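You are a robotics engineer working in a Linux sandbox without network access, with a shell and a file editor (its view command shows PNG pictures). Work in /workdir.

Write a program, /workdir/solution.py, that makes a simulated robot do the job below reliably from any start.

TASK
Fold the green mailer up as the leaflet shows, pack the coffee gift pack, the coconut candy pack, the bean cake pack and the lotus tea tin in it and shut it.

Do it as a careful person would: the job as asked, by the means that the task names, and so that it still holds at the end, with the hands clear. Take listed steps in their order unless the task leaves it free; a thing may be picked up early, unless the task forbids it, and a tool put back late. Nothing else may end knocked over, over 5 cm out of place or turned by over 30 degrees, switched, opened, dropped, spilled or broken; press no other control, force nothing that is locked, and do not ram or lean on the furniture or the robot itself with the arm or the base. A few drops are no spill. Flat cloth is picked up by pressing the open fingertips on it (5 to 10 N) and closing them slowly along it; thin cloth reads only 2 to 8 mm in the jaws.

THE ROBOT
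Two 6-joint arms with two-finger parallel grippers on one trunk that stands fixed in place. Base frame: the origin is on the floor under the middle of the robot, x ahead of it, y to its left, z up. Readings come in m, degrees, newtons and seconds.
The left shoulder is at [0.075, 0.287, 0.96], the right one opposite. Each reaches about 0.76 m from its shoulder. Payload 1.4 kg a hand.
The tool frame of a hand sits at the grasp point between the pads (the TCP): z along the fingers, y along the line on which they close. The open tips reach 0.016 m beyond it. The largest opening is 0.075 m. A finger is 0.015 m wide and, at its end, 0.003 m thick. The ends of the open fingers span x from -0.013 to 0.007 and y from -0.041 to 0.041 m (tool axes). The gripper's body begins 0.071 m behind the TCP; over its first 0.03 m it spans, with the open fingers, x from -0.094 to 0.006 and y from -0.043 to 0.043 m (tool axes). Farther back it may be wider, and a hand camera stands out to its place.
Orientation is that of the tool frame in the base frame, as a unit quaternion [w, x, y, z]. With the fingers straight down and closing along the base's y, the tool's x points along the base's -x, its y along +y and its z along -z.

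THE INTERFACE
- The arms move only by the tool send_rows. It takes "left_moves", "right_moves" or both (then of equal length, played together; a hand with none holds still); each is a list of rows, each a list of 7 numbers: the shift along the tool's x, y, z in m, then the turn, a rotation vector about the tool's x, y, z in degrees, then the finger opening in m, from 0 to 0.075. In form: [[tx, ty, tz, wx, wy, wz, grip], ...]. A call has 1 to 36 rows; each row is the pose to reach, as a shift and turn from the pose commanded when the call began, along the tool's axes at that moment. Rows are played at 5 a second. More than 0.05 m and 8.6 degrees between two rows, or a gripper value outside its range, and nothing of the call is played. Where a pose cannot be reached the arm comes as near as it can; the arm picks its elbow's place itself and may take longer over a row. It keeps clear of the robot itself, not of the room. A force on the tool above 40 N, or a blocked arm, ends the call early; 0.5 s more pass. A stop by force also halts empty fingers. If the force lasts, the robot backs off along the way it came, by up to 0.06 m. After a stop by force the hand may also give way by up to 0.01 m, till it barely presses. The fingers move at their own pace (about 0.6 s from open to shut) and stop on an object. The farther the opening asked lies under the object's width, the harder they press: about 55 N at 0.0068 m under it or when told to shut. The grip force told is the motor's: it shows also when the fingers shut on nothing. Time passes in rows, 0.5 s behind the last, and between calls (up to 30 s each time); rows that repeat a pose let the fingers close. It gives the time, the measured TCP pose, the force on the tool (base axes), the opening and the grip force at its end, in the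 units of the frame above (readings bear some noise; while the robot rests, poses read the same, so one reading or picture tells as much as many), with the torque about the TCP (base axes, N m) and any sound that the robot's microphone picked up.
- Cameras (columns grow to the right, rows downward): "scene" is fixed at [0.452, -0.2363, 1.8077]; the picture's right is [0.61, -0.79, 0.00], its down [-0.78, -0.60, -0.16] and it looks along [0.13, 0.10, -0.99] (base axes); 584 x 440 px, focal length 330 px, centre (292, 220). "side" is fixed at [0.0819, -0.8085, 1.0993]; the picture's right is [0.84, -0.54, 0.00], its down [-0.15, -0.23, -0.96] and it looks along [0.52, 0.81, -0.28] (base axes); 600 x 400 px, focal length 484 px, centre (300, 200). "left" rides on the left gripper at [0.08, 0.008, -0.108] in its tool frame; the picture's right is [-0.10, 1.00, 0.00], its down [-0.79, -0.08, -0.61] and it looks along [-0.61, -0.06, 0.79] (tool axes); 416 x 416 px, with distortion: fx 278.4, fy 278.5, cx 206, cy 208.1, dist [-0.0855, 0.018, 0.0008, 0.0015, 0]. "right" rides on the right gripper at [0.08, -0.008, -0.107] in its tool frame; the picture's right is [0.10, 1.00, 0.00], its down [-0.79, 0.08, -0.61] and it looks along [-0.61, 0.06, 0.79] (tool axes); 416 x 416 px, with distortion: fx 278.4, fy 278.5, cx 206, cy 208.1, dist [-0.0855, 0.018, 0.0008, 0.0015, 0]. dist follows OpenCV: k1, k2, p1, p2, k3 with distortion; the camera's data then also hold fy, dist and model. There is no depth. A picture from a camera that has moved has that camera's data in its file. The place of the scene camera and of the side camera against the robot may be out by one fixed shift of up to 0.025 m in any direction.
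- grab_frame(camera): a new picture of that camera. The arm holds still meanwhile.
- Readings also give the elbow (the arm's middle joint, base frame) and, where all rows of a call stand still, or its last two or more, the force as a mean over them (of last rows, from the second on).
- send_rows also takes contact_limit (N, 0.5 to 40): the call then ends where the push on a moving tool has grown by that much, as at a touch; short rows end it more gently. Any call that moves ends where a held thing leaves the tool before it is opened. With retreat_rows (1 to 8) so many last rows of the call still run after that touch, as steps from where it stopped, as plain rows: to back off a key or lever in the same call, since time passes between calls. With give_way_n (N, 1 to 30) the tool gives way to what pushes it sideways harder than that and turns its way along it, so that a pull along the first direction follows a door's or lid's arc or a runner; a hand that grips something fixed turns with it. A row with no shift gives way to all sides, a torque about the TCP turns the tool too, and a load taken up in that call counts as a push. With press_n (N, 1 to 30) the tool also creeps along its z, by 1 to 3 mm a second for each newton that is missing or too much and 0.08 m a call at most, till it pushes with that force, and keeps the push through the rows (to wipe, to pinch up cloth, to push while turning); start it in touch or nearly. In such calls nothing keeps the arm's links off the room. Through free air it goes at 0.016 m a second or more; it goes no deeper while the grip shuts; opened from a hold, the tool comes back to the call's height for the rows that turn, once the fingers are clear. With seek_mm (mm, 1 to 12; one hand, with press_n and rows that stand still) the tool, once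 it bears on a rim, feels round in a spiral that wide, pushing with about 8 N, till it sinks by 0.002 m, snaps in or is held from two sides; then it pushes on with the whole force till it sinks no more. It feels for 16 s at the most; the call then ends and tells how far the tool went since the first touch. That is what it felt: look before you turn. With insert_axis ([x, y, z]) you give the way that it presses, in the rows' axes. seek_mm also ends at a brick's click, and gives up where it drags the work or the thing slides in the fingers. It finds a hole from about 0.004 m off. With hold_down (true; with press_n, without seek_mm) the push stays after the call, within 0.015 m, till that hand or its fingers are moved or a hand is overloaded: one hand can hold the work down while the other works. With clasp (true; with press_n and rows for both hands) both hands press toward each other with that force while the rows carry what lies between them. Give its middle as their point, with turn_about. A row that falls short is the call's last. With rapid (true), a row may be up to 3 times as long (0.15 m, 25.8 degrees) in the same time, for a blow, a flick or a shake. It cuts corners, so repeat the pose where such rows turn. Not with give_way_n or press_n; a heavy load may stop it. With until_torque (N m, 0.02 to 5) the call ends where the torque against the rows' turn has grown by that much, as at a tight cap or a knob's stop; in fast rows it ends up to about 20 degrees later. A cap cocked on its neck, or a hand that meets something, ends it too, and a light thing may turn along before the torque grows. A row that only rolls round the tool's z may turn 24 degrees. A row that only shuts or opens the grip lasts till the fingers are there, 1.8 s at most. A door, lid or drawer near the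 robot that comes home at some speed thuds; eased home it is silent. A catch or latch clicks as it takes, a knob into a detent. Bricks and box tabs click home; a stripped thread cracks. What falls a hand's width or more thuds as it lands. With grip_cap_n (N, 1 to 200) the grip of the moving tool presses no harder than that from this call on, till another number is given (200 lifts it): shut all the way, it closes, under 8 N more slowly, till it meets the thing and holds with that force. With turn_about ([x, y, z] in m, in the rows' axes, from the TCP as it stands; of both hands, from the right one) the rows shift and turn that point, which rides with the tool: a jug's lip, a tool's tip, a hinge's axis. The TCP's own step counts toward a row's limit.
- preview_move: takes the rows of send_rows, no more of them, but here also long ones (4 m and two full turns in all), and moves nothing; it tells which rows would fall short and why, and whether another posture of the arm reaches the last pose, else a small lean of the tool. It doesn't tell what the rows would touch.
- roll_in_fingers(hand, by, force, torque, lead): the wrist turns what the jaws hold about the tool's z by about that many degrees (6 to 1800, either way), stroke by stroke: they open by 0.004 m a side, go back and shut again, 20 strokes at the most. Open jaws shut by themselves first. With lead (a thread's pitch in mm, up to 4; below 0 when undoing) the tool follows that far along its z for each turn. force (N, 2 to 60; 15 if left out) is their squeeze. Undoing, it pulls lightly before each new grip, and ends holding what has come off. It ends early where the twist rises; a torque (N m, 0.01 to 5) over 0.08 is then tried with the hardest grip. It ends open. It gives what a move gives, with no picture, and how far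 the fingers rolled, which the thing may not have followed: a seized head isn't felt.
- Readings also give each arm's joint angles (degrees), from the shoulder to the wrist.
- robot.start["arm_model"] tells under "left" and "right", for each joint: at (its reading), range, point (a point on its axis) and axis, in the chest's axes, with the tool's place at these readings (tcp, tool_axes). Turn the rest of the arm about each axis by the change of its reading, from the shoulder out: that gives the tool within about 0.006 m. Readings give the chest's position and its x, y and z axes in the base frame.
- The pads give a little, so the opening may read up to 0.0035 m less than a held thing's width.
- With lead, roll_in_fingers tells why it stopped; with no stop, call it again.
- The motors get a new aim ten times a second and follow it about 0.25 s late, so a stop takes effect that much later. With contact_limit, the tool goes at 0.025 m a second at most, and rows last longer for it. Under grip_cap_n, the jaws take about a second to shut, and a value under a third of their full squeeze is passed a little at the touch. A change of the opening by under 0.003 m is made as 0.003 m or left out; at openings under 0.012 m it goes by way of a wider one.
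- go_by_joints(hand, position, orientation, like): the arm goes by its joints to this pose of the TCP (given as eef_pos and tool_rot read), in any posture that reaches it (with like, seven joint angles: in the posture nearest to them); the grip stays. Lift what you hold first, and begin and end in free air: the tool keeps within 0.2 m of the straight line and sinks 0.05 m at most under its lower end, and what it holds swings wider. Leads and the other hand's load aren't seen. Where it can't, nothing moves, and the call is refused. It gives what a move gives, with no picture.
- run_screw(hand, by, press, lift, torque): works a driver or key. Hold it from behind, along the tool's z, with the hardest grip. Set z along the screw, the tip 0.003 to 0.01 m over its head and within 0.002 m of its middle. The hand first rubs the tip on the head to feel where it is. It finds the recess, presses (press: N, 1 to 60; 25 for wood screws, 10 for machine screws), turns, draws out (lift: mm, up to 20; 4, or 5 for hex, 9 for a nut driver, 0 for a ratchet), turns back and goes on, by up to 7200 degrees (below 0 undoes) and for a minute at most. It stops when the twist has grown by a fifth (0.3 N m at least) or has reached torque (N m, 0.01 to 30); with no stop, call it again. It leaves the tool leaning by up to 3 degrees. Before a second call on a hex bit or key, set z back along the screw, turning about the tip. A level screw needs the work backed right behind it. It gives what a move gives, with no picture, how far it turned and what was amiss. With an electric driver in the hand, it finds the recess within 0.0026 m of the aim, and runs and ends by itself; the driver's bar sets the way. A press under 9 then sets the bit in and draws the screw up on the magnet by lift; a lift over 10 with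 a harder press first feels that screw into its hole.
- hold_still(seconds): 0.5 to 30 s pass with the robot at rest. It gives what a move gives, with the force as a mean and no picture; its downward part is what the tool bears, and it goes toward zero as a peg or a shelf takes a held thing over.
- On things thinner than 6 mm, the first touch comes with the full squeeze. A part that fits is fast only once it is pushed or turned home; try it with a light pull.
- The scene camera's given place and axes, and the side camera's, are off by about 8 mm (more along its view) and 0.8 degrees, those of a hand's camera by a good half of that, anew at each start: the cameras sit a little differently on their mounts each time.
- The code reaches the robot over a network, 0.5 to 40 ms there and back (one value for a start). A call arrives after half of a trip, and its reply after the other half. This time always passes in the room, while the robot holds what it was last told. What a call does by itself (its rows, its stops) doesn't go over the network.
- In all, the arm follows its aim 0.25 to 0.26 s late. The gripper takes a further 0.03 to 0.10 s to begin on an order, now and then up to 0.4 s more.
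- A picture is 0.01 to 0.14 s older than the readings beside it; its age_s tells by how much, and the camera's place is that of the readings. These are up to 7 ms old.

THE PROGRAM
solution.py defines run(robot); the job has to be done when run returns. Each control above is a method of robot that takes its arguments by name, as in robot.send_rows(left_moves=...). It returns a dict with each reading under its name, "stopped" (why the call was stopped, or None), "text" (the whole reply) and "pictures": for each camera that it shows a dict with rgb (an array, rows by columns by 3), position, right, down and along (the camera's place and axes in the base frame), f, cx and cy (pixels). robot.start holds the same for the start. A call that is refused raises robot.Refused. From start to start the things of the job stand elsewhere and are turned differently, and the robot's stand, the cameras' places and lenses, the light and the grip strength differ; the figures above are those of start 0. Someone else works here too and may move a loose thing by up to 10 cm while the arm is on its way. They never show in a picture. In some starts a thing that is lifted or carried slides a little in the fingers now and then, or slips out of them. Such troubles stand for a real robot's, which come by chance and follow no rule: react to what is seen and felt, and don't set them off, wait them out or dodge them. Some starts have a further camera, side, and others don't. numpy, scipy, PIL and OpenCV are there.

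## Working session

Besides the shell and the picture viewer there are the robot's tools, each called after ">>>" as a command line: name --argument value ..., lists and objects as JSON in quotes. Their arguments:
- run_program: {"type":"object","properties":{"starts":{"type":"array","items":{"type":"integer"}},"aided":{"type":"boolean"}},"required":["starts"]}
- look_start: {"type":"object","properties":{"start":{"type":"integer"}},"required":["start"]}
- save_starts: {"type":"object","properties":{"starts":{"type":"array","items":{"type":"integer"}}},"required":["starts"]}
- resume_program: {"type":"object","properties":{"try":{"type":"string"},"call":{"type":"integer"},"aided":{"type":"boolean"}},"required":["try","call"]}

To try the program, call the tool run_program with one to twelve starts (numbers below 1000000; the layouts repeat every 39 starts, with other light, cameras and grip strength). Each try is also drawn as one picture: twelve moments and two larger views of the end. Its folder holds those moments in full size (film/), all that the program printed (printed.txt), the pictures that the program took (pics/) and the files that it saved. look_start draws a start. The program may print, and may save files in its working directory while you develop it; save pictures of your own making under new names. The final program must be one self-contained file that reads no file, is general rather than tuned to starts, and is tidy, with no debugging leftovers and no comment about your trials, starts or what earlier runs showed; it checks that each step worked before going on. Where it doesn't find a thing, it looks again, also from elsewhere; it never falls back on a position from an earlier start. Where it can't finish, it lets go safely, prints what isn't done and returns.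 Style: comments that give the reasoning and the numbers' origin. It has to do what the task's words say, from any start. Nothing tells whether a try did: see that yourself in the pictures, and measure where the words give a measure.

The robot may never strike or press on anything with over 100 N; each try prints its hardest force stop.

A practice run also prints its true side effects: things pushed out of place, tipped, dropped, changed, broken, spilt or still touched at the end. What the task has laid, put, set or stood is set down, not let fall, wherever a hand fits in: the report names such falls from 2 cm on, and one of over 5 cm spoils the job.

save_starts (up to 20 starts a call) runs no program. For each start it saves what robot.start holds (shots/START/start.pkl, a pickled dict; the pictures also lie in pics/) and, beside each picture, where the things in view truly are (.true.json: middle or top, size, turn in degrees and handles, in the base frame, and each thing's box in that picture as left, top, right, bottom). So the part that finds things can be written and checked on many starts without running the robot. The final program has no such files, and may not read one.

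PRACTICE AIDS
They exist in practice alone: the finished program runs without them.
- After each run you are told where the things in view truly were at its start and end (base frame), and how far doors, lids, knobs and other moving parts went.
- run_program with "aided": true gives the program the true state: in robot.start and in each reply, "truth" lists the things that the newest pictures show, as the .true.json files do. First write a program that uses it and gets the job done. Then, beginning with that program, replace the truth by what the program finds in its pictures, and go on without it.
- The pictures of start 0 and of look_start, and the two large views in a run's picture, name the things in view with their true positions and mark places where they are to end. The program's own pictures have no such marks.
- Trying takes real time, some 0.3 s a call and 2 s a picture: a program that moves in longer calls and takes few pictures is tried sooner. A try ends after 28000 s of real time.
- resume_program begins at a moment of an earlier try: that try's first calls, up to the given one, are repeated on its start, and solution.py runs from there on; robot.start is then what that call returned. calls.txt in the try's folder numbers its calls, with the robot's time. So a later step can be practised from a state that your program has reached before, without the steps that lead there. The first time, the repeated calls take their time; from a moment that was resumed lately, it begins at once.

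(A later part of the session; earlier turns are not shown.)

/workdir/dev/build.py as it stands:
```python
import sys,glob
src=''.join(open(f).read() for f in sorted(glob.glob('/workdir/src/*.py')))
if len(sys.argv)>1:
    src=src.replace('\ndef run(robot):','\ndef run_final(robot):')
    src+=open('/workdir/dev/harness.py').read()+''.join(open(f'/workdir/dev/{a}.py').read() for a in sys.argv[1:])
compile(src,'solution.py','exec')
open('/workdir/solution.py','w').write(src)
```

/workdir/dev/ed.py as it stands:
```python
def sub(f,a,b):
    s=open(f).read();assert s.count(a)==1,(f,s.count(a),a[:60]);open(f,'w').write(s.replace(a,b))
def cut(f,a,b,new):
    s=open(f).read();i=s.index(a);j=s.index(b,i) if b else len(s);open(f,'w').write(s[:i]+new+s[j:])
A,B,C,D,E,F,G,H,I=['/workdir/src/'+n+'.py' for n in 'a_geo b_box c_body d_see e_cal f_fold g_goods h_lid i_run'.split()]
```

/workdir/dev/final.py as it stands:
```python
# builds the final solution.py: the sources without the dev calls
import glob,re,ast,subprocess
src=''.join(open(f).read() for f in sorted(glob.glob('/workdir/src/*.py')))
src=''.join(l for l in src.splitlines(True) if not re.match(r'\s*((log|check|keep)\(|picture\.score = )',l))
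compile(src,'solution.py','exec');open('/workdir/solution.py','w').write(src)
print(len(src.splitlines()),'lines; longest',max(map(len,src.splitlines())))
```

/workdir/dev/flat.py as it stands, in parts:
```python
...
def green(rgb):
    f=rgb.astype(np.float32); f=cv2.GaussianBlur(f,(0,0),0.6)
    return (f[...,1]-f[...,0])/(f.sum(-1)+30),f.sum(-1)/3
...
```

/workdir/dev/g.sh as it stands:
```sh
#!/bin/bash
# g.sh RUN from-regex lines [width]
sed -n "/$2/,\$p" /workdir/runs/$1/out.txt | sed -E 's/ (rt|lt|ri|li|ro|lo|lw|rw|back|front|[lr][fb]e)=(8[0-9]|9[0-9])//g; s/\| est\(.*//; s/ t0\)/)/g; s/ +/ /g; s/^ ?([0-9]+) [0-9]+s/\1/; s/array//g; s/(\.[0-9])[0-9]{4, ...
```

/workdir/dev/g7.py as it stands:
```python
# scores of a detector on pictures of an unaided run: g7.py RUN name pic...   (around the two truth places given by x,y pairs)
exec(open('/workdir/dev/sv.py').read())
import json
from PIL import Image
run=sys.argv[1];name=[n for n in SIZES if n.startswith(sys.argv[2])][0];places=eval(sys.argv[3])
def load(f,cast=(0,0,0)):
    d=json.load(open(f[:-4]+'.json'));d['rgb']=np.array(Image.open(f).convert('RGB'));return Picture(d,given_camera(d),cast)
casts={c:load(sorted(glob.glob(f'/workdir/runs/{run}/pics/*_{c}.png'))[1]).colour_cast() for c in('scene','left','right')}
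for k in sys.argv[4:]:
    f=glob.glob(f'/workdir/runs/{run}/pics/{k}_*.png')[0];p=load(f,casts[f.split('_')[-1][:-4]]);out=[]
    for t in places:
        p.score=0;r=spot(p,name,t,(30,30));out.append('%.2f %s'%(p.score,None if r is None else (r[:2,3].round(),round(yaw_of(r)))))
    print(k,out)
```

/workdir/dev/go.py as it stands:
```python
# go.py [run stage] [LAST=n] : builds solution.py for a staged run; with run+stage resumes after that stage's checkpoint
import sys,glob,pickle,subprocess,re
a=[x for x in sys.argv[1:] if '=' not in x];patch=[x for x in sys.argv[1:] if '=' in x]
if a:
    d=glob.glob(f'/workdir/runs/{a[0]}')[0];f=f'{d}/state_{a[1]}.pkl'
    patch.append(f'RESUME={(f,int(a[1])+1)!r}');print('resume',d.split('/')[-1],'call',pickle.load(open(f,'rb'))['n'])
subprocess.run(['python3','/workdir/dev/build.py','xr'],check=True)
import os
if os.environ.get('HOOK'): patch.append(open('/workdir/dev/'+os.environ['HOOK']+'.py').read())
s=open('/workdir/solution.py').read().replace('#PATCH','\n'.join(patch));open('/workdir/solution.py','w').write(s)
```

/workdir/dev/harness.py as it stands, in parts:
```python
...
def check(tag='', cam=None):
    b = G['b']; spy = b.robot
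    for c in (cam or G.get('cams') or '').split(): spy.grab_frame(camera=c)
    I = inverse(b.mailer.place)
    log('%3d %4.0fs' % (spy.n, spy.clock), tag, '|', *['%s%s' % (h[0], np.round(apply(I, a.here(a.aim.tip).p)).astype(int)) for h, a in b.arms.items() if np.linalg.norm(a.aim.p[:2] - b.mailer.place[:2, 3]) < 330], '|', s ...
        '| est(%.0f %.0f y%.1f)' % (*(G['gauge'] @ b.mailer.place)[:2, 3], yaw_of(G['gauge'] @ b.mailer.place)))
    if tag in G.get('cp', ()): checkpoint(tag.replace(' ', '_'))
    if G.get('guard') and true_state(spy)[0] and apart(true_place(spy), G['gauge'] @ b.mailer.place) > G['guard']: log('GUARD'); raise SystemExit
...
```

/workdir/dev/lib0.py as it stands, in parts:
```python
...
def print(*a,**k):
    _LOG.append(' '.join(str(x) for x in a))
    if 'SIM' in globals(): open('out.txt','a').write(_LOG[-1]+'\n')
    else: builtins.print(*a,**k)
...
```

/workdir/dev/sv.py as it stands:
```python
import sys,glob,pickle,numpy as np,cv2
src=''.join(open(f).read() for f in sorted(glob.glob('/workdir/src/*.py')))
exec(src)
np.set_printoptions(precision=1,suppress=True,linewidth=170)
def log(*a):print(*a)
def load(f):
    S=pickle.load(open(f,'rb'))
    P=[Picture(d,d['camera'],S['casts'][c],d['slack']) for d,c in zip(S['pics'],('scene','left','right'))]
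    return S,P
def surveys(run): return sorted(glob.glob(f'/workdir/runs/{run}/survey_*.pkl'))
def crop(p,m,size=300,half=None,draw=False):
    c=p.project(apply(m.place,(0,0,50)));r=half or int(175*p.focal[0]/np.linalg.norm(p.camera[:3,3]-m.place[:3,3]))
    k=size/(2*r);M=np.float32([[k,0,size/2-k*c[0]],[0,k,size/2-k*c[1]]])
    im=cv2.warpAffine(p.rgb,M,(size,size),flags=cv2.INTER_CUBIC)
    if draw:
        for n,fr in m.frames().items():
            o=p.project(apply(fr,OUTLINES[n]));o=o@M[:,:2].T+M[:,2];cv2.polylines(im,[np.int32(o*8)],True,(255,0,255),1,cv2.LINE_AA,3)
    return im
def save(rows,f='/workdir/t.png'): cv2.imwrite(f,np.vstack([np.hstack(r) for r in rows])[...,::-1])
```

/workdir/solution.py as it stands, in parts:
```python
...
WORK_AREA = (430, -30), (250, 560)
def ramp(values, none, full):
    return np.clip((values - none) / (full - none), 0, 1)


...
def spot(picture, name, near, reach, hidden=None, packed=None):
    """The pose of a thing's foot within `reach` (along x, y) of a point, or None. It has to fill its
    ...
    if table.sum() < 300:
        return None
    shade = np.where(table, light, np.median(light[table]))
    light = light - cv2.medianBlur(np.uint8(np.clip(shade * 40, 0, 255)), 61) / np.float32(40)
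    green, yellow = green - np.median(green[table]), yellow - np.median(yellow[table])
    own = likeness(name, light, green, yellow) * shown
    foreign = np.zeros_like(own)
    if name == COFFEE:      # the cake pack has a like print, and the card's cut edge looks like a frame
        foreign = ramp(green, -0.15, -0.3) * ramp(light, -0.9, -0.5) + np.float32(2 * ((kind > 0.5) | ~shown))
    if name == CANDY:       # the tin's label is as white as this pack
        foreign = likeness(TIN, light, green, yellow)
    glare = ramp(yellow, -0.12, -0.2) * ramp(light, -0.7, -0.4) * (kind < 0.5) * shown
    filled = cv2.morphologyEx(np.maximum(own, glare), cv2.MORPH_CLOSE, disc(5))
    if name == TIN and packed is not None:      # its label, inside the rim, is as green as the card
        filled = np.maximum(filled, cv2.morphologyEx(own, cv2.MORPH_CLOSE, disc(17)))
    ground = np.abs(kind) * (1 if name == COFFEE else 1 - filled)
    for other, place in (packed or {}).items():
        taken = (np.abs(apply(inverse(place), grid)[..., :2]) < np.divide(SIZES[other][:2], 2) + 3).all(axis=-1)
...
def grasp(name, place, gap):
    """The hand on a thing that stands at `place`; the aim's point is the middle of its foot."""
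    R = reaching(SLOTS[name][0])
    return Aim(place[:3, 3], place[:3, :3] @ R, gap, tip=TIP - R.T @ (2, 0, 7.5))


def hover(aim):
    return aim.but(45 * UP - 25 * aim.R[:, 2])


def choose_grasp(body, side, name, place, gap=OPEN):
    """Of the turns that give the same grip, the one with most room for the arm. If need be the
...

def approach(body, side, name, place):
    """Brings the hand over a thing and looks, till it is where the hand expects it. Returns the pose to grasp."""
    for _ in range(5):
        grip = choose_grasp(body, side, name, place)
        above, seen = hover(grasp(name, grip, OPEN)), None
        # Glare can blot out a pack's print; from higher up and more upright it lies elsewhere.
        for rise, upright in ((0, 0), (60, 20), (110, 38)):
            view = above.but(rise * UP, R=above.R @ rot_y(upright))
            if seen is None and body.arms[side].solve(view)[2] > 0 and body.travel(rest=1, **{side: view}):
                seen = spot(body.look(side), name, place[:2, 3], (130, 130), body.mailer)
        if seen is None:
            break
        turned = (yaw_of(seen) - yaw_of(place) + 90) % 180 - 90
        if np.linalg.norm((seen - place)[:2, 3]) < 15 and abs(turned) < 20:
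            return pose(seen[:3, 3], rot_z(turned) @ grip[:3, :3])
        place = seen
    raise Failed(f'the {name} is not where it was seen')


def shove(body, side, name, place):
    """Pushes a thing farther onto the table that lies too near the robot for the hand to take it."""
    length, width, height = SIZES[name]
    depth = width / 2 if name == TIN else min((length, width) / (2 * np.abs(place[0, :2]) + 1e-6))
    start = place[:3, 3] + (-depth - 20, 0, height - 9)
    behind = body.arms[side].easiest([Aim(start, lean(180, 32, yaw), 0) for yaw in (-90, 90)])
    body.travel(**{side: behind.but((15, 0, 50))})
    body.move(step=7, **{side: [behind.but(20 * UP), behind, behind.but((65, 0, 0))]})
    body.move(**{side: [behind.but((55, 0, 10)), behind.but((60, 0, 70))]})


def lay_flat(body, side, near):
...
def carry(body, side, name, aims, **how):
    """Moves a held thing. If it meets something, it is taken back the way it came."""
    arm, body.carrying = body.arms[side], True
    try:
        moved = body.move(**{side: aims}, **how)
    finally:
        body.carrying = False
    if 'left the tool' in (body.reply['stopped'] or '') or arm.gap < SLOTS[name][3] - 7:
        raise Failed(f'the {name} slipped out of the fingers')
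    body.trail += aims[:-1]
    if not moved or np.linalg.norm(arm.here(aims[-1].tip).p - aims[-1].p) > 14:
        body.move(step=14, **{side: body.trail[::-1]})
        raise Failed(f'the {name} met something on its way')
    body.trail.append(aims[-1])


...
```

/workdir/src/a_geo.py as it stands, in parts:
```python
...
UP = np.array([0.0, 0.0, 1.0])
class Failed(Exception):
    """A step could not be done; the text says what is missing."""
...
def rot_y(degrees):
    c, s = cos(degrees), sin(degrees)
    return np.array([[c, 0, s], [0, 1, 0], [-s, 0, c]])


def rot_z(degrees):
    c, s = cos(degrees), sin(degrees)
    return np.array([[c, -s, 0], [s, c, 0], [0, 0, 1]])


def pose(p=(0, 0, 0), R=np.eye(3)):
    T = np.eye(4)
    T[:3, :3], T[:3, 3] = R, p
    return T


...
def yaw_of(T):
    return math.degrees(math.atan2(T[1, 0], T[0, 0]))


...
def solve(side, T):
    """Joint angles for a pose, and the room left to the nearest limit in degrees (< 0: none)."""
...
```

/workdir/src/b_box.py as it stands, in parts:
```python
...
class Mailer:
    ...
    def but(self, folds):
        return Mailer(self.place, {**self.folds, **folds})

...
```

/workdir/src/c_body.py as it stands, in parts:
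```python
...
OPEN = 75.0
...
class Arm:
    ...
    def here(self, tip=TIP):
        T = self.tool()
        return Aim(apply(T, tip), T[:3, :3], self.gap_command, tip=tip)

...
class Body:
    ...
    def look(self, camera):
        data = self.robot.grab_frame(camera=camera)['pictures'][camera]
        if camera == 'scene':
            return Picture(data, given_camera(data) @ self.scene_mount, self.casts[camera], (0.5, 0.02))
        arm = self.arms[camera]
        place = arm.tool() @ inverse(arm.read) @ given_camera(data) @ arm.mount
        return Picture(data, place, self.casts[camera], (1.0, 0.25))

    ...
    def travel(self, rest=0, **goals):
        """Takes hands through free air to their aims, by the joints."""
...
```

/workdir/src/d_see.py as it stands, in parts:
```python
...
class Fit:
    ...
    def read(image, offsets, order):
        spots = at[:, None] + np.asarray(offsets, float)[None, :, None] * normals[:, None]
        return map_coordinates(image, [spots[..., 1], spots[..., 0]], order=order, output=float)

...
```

View /tmp/d.png

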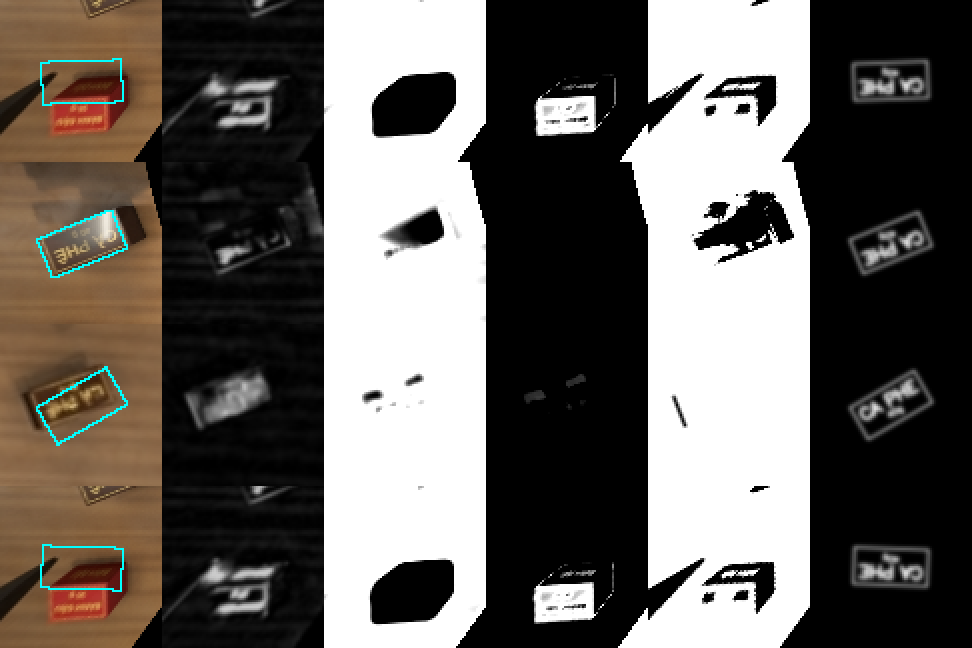

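```bash
cd /workdir && python3 - <<'EOF'
import sys;sys.argv=['x','101_start101','coff','[]']
exec(open('/workdir/dev/g7.py').read())
for k,pts in (('265',{'cake side':(335,160),'cake side2':(345,165),'cake top':(325,150),'coffee side':(195,50),'table':(300,80)}),('267',{'cake side':(120,70),'coffee side':(315,85),'coffee top':(335,110),'table':(220,110)})):
    f=glob.glob(f'/workdir/runs/{run}/pics/{k}_*.png')[0];p=load(f,casts['left'])
    t=p.evidence<0;g0,y0=np.median(p.green[t]),np.median(p.yellow[t]);l0=np.median(p.logs[...,1][t])
    print(k,{n:np.round([p.logs[y,x,1]-l0,p.green[y,x]-g0,p.yellow[y,x]-y0],2).tolist() for n,(x,y) in pts.items()})
EOF
python3 - <<'EOF'
exec(open('/workdir/dev/ed.py').read())
sub(G,'''        foreign = ramp(green, -0.15, -0.3) * ramp(light, -0.9, -0.5) + np.float32(2 * ((kind > 0.5) | ~shown))
''','''        red = np.maximum(ramp(green, -0.15, -0.3) * ramp(light, -0.9, -0.5), ramp(green, -0.45, -0.65))
        foreign = red + np.float32(2 * ((kind > 0.5) | ~shown))
''')
EOF
cd /workdir; python3 dev/g7.py 101_start101 coff "[(266,356),(363,310),(399,312)]" 260 262 265 267 293 343 369; ls runs/101_start106/pics/*.png | sed 's/.*\///' | tr '\n' ' ' | cut -c560-1000; ls runs/101_start103/pics/*.png | sed 's/.*\///' | tr '\n' ' ' | cut -c560-1000;  ls runs/101_start105/pics/*.png | sed 's/.*\///' | tr '\n' ' ' | cut -c560-1000
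```

```text
265 {'cake side': [-0.49000000953674316, -0.7900000214576721, -0.15000000596046448], 'cake side2': [-0.05000000074505806, -0.38999998569488525, -0.019999999552965164], 'cake top': [-1.2699999809265137, -0.8100000023841858, 0.05999999865889549], 'coffee side': [-1.0800000429153442, -0.10000000149011612, -0.07000000029802322], 'table': [0.09000000357627869, -0.0, 0.0]}
267 {'cake side': [-1.3899999856948853, -0.8600000143051147, -0.3199999928474426], 'coffee side': [-1.5399999618530273, -0.09000000357627869, -0.009999999776482582], 'coffee top': [-0.4300000071525574, -0.05000000074505806, 0.0], 'table': [-0.07000000029802322, -0.019999999552965164, -0.009999999776482582]}
260 ['0.51 None', '0.15 None', '0.15 None']
262 ['0.82 (array([266., 340.]), -68)', '0.28 None', '0.28 None']
265 ['0.54 (array([268., 344.]), -68)', '0.42 None', '0.23 None']
267 ['0.75 (array([268., 350.]), -70)', '0.30 None', '0.28 None']
293 ['0.50 None', '0.45 None', '0.23 None']
343 ['0.64 (array([268., 346.]), -68)', '0.39 None', '0.34 None']
369 ['0.60 (array([262., 344.]), -62)', '0.30 None', '0.25 None']
 238_scene.png 254_scene.png 256_left.png 258_right.png 260_scene.png 266_scene.png 268_left.png 270_scene.png 272_left.png 274_left.png 276_left.png 278_left.png 284_scene.png 295_scene.png 297_left.png 299_scene.png 301_right.png 306_scene.png 317_scene.png 319_left.png 321_scene.png 323_left.png 328_scene.png 336_scene.png 338_left.png 340_scene.png 342_right.png 347_scene.png 355_scene.png 357_left.png 368_scene.png 370_left.png 372_
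g 252_scene.png 254_left.png 256_right.png 258_scene.png 260_left.png 265_scene.png 276_scene.png 278_left.png 280_scene.png 282_right.png 294_scene.png 296_left.png 298_scene.png 300_right.png 305_scene.png 316_scene.png 318_left.png 320_scene.png 322_left.png 327_scene.png 335_scene.png 337_left.png 339_scene.png 341_right.png 346_scene.png 354_scene.png 356_left.png 367_scene.png 369_left.png 371_right.png 394_scene.png 396_left.png 3
ng 217_left.png 219_right.png 231_scene.png 260_scene.png 276_scene.png 278_left.png 280_right.png 282_scene.png 284_left.png 296_scene.png 298_left.png 300_scene.png 302_left.png 305_left.png 310_scene.png 321_scene.png 323_left.png 325_scene.png 327_right.png 333_scene.png 344_scene.png 346_left.png 348_scene.png 350_left.png 355_scene.png 363_scene.png 365_left.png 367_scene.png 369_right.png 374_scene.png 382_scene.png 384_left.png 3
```

```bash
cd /workdir && python3 - <<'EOF'
exec(open('/workdir/dev/ed.py').read())
sub(G,'ramp(light, -0.9, -0.5), ramp(green, -0.45, -0.65))','ramp(light, -0.9, -0.5), 2 * ramp(green, -0.45, -0.65))')
EOF
python3 dev/g7.py 101_start101 coff "[(363,310)]" 265 293 | tr '\n' ' '; python3 - <<'EOF'
import sys;sys.argv=['x','101_start106','coff','[]']
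exec(open('/workdir/dev/g7.py').read())
from PIL import ImageDraw
for k in ('260','270'):
    f=glob.glob(f'/workdir/runs/{run}/pics/{k}_*.png')[0];p=load(f,casts['scene']);r=spot(p,name,*WORK_AREA);print(k,'%.2f'%p.score,r is not None and (r[:2,3],yaw_of(r)))
n=[('106',k) for k in '260_scene 270_scene 272_left 274_left 276_left 278_left'.split()]+[('103',k) for k in '280_scene 282_right 294_scene 298_scene 300_right'.split()]+[('105',k) for k in '282_scene 284_left 296_scene 302_left 305_left'.split()]+[('101',k) for k in '348_scene 363_scene'.split()]
W=Image.new('RGB',(6*260,3*260))
for i,(s,k) in enumerate(n):
    im=Image.open(f'/workdir/runs/101_start{s}/pics/{k}.png').convert('RGB')
    if 'scene' in k: im=im.crop((120,70,450,400))
    im=im.resize((260,260)); ImageDraw.Draw(im).text((3,3),s+' '+k,fill='yellow'); W.paste(im,(i%6*260,i//6*260))
W.save('/tmp/m101.png')
EOF
```

```text
265 ['0.42 None'] 293 ['0.45 None'] 260 0.60 (array([436., 362.]), -73.99999999999999)
270 0.60 (array([436., 362.]), -73.99999999999999)
```

View /tmp/m101.png

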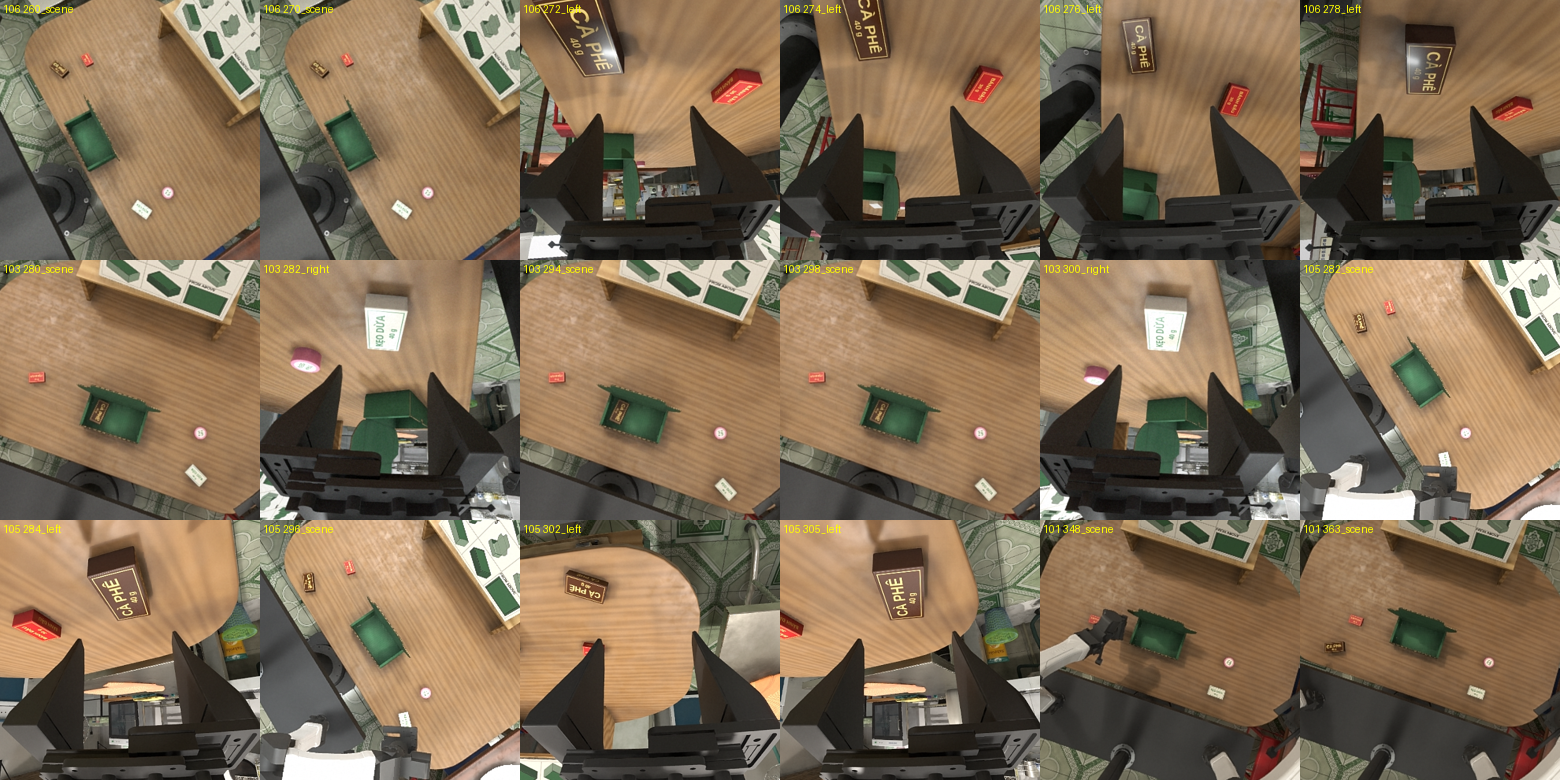

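```bash
cd /workdir && python3 - <<'EOF'
exec(open('/workdir/dev/ed.py').read())
cut(G,'''def approach(body''','''def shove(''','''def approach(body, side, name, place):
    """Brings the hand over a thing and looks, till it is where the hand expects it. Returns the pose to grasp."""
    for _ in range(5):
        grip = choose_grasp(body, side, name, place)
        above, elsewhere = hover(grasp(name, grip, OPEN)), None
        # Glare can blot out a pack's print; from higher up and more upright it lies elsewhere.
        for rise, upright in ((0, 0), (60, 20), (110, 38)):
            view = above.but(rise * UP, R=above.R @ rot_y(upright))
            log('view', rise, '%.0f' % body.arms[side].solve(view)[2])
            if body.arms[side].solve(view)[2] <= 0 or not body.travel(rest=1, **{side: view}):
                continue
            seen = spot(body.look(side), name, place[:2, 3], (130, 130), body.mailer)
            if seen is None:
                continue
            shift, turned = np.linalg.norm((seen - place)[:2, 3]), (yaw_of(seen) - yaw_of(place) + 90) % 180 - 90
            log('seen', name, seen[:2, 3], '%.0f' % yaw_of(seen), (seen - place)[:2, 3], '%.0f' % turned)
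            if shift < 15 and abs(turned) < 20:
                return pose(seen[:3, 3], rot_z(turned) @ grip[:3, :3])
            # A sighting far off may be a look-alike, so a second view has to bear it out.
            settled = shift < 40 or elsewhere is not None and np.linalg.norm((seen - elsewhere)[:2, 3]) < 25
            elsewhere = seen
            if settled:
                break
        if elsewhere is None:
            break
        place = elsewhere
    raise Failed(f'the {name} is not where it was seen')


''')
sub(G,'''    body.trail += aims[:-1]
''','''    body.trail += aims[:-1]
    log('carried', moved, arm.here(aims[-1].tip).p - aims[-1].p, body.reply['stopped'], [k for k in body.reply if 'reach' in k])
''')
EOF
python3 dev/go.py LAST=4
```

```text
(no output)
```

>>> run_program --starts '[101,106]' --aided true

```text
start 101: the program ran to its end; ended at 688 s after 388 calls; force stops 0; side effects: none; picture: runs/102_start101/film.png
truly, at the start (base frame, m): green mailer middle [0.294, 0.03, 0.721], turned -93.0 degrees; coffee gift pack middle [0.266, 0.356, 0.731], turned -69.0 degrees; green mailer inside top [0.298, 0.03, 0.723], turned -93.0 degrees; coconut candy pack middle [0.271, -0.273, 0.729], turned -91.0 degrees; bean cake pack middle [0.399, 0.312, 0.729], turned -90.0 degrees; lotus tea tin middle [0.406, -0.286, 0.73], turned -14.0 degrees; green mailer right back ear middle [0.371, -0.099, 0.721], turned to 0.0 degrees (shut 90.0, open 0.0); green mailer right wall top middle [0.285, -0.134, 0.721], turned to 0.0 degrees (shut 90.0, open 0.0); green mailer right lid wing middle [0.458, -0.093, 0.721], turned to 0.0 degrees (shut 90.0, open 0.0); green mailer right outer wall middle [0.287, -0.102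, 0.721], turned to -0.0 degrees (shut 90.0, open 0.0); green mailer right inner wall middle [0.283, -0.166, 0.721], turned to 0.0 degrees (shut 90.0, open 0.0); green mailer back wall middle [0.38, 0.025, 0.721], turned to -0.0 degrees (shut 90.0, open 0.0); green mailer left outer wall middle [0.302, 0.162, 0.721], turned to -0.0 degrees (shut 90.0, open 0.0); green mailer right front ear middle [0.203, -0.09, 0.721], turned to -0.0 degrees (shut 90.0, open 0.0); green mailer lid middle [0.464, 0.02, 0.721], turned to -0.0 degrees (shut 90.0, open 0.0); green mailer left wall top middle [0.304, 0.195, 0.721], turned to 0.0 degrees (shut 90.0, open 0.0)
truly, at the end (base frame, m): green mailer middle [0.405, 0.035, 0.721], turned -90.0 degrees; coffee gift pack middle [0.411, 0.094, 0.734], turned -6.0 degrees; green mailer inside top [0.409, 0.035, 0.723], turned -90.0 degrees; coconut candy pack middle [0.408, -0.028, 0.732], turned -179.0 degrees; bean cake pack middle [0.385, 0.034, 0.732], turned -90.0 degrees; lotus tea tin middle [0.43, 0.03, 0.733], turned 2.0 degrees; green mailer tuck flap middle [0.466, 0.035, 0.915], turned to -1.0 degrees (shut 90.0, open 0.0); green mailer lid middle [0.463, 0.035, 0.834], turned to -1.0 degrees (shut 90.0, open 0.0); green mailer left lid wing middle [0.463, 0.148, 0.835], turned to 0.1 degrees (shut 90.0, open 0.0); green mailer left wall top middle [0.404, 0.135, 0.78], turned to 82.0 degrees (shut 90.0, open 0.0); green mailer left inner wall middle [0.404, 0.131, 0.752], turned to 97.2 degrees (shut 90.0, open 0.0); green mailer left front ear middle [0.372, 0.135, 0.749], turned to 89.5 degrees (shut 90.0, open 0.0); green mailer left outer wall middle [0.404, 0.138, 0.751], turned to 89.6 degrees (shut 90.0,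 open 0.0); green mailer front wall middle [0.348, 0.035, 0.75], turned to 89.3 degrees (shut 90.0, open 0.0); green mailer left back ear middle [0.436, 0.135, 0.749], turned to 89.5 degrees (shut 90.0, open 0.0); green mailer back wall middle [0.461, 0.035, 0.751], turned to 89.3 degrees (shut 90.0, open 0.0)
truly, parts that move: green mailer right back ear turns from 90 (shut) to 0 (open) degrees: 0 at the start, -20.9 to 165.3 on the way, 89.5 at the end; green mailer right wall top turns from 90 (shut) to 0 (open) degrees: 0 at the start, 0 to 98.2 on the way, 83.6 at the end; green mailer right lid wing turns from 90 (shut) to 0 (open) degrees: 0 at the start, -14.4 to 30 on the way, -1.9 at the end; green mailer right outer wall turns from 90 (shut) to 0 (open) degrees: -0 at the start, -0 to 90.4 on the way, 89.5 at the end; green mailer right inner wall turns from 90 (shut) to 0 (open) degrees: 0 at the start, 0 to 119.3 on the way, 95.7 at the end; green mailer back wall turns from 90 (shut) to 0 (open) degrees: -0 at the start, -0 to 145.7 on the way, 89.3 at the end; green mailer left outer wall turns from 90 (shut) to 0 (open) degrees: -0 at the start, -0 to 90.6 on the way, 89.6 at the end; green mailer right front ear turns from 90 (shut) to 0 (open) degrees: -0 at the start, -11.4 to 169.1 on the way, 89.5 at the end
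Setback: the jaws missed the coconut candy pack.

start 106: the program ran to its end; ended at 697 s after 400 calls; force stops 0; side effects: none; picture: runs/102_start106/film.png
truly, at the start (base frame, m): green mailer middle [0.46, 0.061, 0.721], turned -95.0 degrees; coffee gift pack middle [0.441, 0.362, 0.731], turned -72.0 degrees; green mailer inside top [0.464, 0.061, 0.723], turned -95.0 degrees; coconut candy pack middle [0.434, -0.319, 0.729], turned -67.0 degrees; bean cake pack middle [0.567, 0.338, 0.729], turned -92.0 degrees; lotus tea tin middle [0.55, -0.32, 0.73], turned 23.0 degrees; green mailer left front ear middle [0.388, 0.193, 0.721], turned to -0.0 degrees (shut 90.0, open 0.0); green mailer right front ear middle [0.365, -0.055, 0.721], turned to -0.0 degrees (shut 90.0, open 0.0); green mailer front wall middle [0.375, 0.069, 0.721], turned to 0.0 degrees (shut 90.0, open 0.0); green mailer left outer wall middle [0.472, 0.193, 0.721], turned to -0.0 degrees (shut 90.0, open 0.0); green mailer left wall top middle [0.475, 0.225, 0.721], turned to 0.0 degrees (shut 90.0, open 0.0); green mailer right wall top middle [0.445, -0.103, 0.721], turned to 0.0 degrees (shut 90.0, open 0.0); green mailer right inner wall middle [0.442, -0.135, 0.721], turned to 0.0 degrees (shut 90.0, open 0.0); green mailer right outer wall middle [0.448, -0.071, 0.721], turned to -0.0 degrees (shut 90.0, open 0.0); green mailer left inner wall middle [0.478, 0.257, 0.721], turned to 0.0 degrees (shut 90.0, open 0.0); green mailer left back ear middle [0.555, 0.178, 0.721], turned to 0.0 degrees (shut 90.0, open 0.0)
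truly, at the end (base frame, m): green mailer middle [0.397, 0.012, 0.721], turned -93.0 degrees; coffee gift pack middle [0.41, 0.073, 0.734], turned -9.0 degrees; green mailer inside top [0.401, 0.012, 0.723], turned -93.0 degrees; coconut candy pack middle [0.398, -0.049, 0.732], turned 2.0 degrees; bean cake pack middle [0.378, 0.014, 0.732], turned -93.0 degrees; lotus tea tin middle [0.424, 0.007, 0.733], turned 22.0 degrees; green mailer tuck flap middle [0.459, 0.009, 0.915], turned to -1.1 degrees (shut 90.0, open 0.0); green mailer lid middle [0.456, 0.009, 0.834], turned to -1.1 degrees (shut 90.0, open 0.0); green mailer left lid wing middle [0.461, 0.123, 0.835], turned to 0.1 degrees (shut 90.0, open 0.0); green mailer left wall top middle [0.401, 0.112, 0.78], turned to 84.1 degrees (shut 90.0, open 0.0); green mailer right lid wing middle [0.451, -0.104, 0.835], turned to -2.1 degrees (shut 90.0, open 0.0); green mailer front wall middle [0.34, 0.015, 0.75], turned to 89.2 degrees (shut 90.0, open 0.0); green mailer right wall top middle [0.392, -0.088, 0.779], turned to 92.5 degrees (shut 90.0, open 0.0); green mailer left inner wall middle [0.401, 0.108, 0.752], turned to 95.1 degrees (shut 90.0, open 0.0); green mailer back wall middle [0.454, 0.009, 0.751], turned to 89.3 degrees (shut 90.0, open 0.0); green mailer left front ear middle [0.369, 0.114, 0.749], turned to 89.5 degrees (shut 90.0, open 0.0)
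truly, parts that move: green mailer left front ear turns from 90 (shut) to 0 (open) degrees: -0 at the start, -27.7 to 168.5 on the way, 89.5 at the end; green mailer right front ear turns from 90 (shut) to 0 (open) degrees: -0 at the start, -11.1 to 169.5 on the way, 89.5 at the end; green mailer front wall turns from 90 (shut) to 0 (open) degrees: 0 at the start, 0 to 149.2 on the way, 89.2 at the end; green mailer left outer wall turns from 90 (shut) to 0 (open) degrees: -0 at the start, -0 to 90.6 on the way, 89.5 at the end; green mailer left wall top turns from 90 (shut) to 0 (open) degrees: 0 at the start, 0 to 97.8 on the way, 84.1 at the end; green mailer right wall top turns from 90 (shut) to 0 (open) degrees: 0 at the start, 0 to 98 on the way, 92.5 at the end; green mailer right inner wall turns from 90 (shut) to 0 (open) degrees: 0 at the start, 0 to 109 on the way, 86.8 at the end; green mailer right outer wall turns from 90 (shut) to 0 (open) degrees: -0 at the start, -0 to 90.6 on the way, 89.5 at the end
Setback: the jaws missed the bean cake pack.
```

```bash
cd /workdir && for s in 101 106; do echo == $s; dev/g.sh 102_start$s '== side walls' 200 170 | grep -E "found|view|seen|SETB|!!|carried (False|True \[[^]]*[0-9][0-9]\.)|grip" | head -24; done
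```

```text
== 101
found coffee gift pack [270. 350.] -69.9
view 0 12
seen coffee gift pack [270. 352.] -70 [0. 2.] 0
277 grip 41.8 | | lid=-1 tf=-1 box(404 35 0 y0) 
found coconut candy pack [ 260. -276.] -92.0
view 0 21
seen coconut candy pack [ 262. -270.] -94 [2. 6.] -2
303 grip 41.0 | | rw=-2 lid=-1 tf=-1 coff(6 59 14 y-6) box(405 35 0 y0) 
SETBACK the jaws missed the coconut candy pack
found coconut candy pack [ 254. -274.] -96.0
view 0 15
seen coconut candy pack [ 254. -266.] -96 [0. 8.] 0
324 grip 37.6 | | rw=-2 lid=-1 tf=-1 coff(6 59 14 y-6) box(405 35 0 y0) 
found bean cake pack [402. 304.] -90.0
view 0 44
seen bean cake pack [404. 298.] -90 [ 2. -6.] 0
351 grip 55.8 | l[ -1 269 -1] | lid=-1 tf=-1 coff(6 59 14 y-6) coco(3 -63 12 y1) box(405 35 0 y0) 
found lotus tea tin [ 396. -292.] 0.0
view 0 19
seen lotus tea tin [ 402. -290.] 0 [6. 2.] 0
373 grip 41.0 | r[ 4 -319 -1] | rw=-2 lid=-1 tf=-1 coff(6 59 14 y-6) coco(3 -63 12 y1) bean(-20 -1 12 y-90) box(405 35 0 y0) 
== 106
found coffee gift pack [432. 372.] -72.0
view 0 21
seen coffee gift pack [430. 372.] -68 [-2. 0.] 4
291 grip 41.6 | | lid=-1 box(397 12 0 y-3) 
found coconut candy pack [ 438. -312.] -66.0
view 0 47
seen coconut candy pack [ 442. -314.] -64 [ 4. -2.] 2
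317 grip 37.8 | | rw=-2 lid=-1 tf=-1 coff(10 62 14 y-6) box(397 12 0 y-3) 
found bean cake pack [560. 350.] -90.0
view 0 63
seen bean cake pack [558. 350.] -92 [-2. 0.] -2
343 grip 0.0 | | lid=-1 tf=-1 coff(10 62 14 y-6) coco(4 -61 12 y5) box(397 12 0 y-3) 
SETBACK the jaws missed the bean cake pack
found bean cake pack [564. 316.] -96.0
view 0 62
seen bean cake pack [562. 316.] -96 [-2. 0.] 0
363 grip 55.9 | | lid=-1 tf=-1 coff(10 62 14 y-6) coco(4 -61 12 y5) box(397 12 0 y-3) 
found lotus tea tin [ 554. -312.] 0.0
view 0 57
seen lotus tea tin [ 558. -308.] 0 [4. 4.] 0
385 grip 40.7 | | rw=-2 lid=-1 tf=-1 coff(10 62 14 y-6) coco(4 -61 12 y5) bean(-19 1 12 y-90) box(397 12 0 y-3) 
```

```bash
cd /workdir && python3 - <<'EOF'
import glob,os
for r,a,b in (('101_start101',725,830),('101_start106',0,0)):
    pics=sorted(os.path.basename(f)[:-4] for f in glob.glob(f'runs/{r}/pics/*.png') if not os.path.basename(f).startswith('000'))
    L=[l.split() for l in open(f'runs/{r}/calls.txt')];i=0;out=[]
    for l in L:
        if len(l)>3 and l[3]=='grab_frame': l[3]=pics[i] if i<len(pics) else '?';i+=1
    print(r,i,len(pics))
    if not a:
        k=[j for j,l in enumerate(L) if l[-1]=='260_scene'][0];S=L[k-1:k+12]
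    else: S=[l for l in L if a<float(l[1])<b]
    print('; '.join(f"{l[0]}@{l[1]} {l[3].replace('send_rows','s').replace('go_by_joints','J')}" for l in S))
EOF
```

```text
101_start101 118 118
325@725.5 s; 326@725.5 363_scene; 327@730.8 s; 328@730.8 365_left; 329@736.1 s; 330@736.2 367_scene; 331@743.4 s; 332@743.5 369_left; 333@745.0 s; 334@745.1 371_left; 335@747.8 s; 336@748.7 s; 337@751.0 s; 338@759.9 s; 339@760.2 s; 340@761.4 s; 341@762.7 s; 342@763.8 s; 343@766.8 s; 344@767.5 J; 345@768.3 s; 346@769.0 J; 347@769.7 s; 348@769.8 385_scene; 349@775.0 s; 350@775.0 387_left; 351@780.8 s; 352@782.7 s; 353@782.8 390_left; 354@785.3 s; 355@787.2 s; 356@787.3 393_right; 357@789.8 s; 358@792.3 s; 359@792.3 396_left; 360@795.6 s; 361@798.8 s; 362@798.8 399_left; 363@801.6 s; 364@802.5 s; 365@804.9 s; 366@807.6 s; 367@807.6 404_scene; 368@810.0 s; 369@811.4 s; 370@813.5 s; 371@814.6 s; 372@816.0 s; 373@817.3 s; 374@820.0 s; 375@821.4 s; 376@822.7 s; 377@827.5 s; 378@827.5 415_scene
101_start106 79 79
224@467.4 s; 225@467.4 260_scene; 226@469.7 s; 227@470.4 J; 228@471.2 s; 229@471.9 J; 230@472.6 s; 231@472.7 266_scene; 232@478.9 s; 233@478.9 268_left; 234@485.1 s; 235@485.2 270_scene; 236@491.4 s
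```

```bash
cd /workdir && awk '$2>680 && $2<727' runs/101_start101/calls.txt | awk '{printf "%s@%s %s; ",$1,$2,substr($4,1,2)}'; echo; python3 - <<'EOF'
import sys;sys.argv=['x','101_start106','coff','[]']
exec(open('/workdir/dev/g7.py').read())
f=glob.glob(f'/workdir/runs/{run}/pics/260_*.png')[0];p=load(f,casts['scene'])
R=[]
for x in range(230,681,100):
  for y in range(-540,531,100):
    p.score=0;spot(p,name,(x,y),(50,50));R.append((round(float(p.score),2),x,y))
print(sorted(R)[::-1][:6])
EOF
```

```text
305@681.9 se; 306@682.0 gr; 307@684.7 se; 308@685.6 se; 309@688.2 se; 310@695.5 se; 311@695.6 gr; 312@698.0 se; 313@699.3 se; 314@701.5 se; 315@709.3 se; 316@713.7 se; 317@714.4 se; 318@715.5 se; 319@716.8 se; 320@717.9 se; 321@722.5 se; 322@723.3 go; 323@724.0 se; 324@724.8 go; 325@725.5 se; 326@725.5 gr; 
[(0.6, 630, -540), (0.6, 430, 360), (0.5, 430, 260), (0.49, 530, -540), (0.38, 430, -540), (0.32, 430, -140)]
```

```bash
cd /workdir && timeout 500 python3 dev/g6.py coff 2>&1 | tail -3; python3 dev/final.py && cp solution.py dev/final_103.py && grep -c "log(\|check(" solution.py
```

```text
coff scene: coff [0.38 0.46 0.52 0.52 0.56] med 0.66 n29 coco [0.32 0.31]  bean [0.25 0.22]  lotu [0.28 0.22]  
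coff hand: coff [0.32 0.36 0.41 0.41 0.44] med 0.70 n44 coco [0.51 0.47]  bean [0.23 0.19]  lotu [0.34 0.28]  
2292 lines; longest 120
2
```

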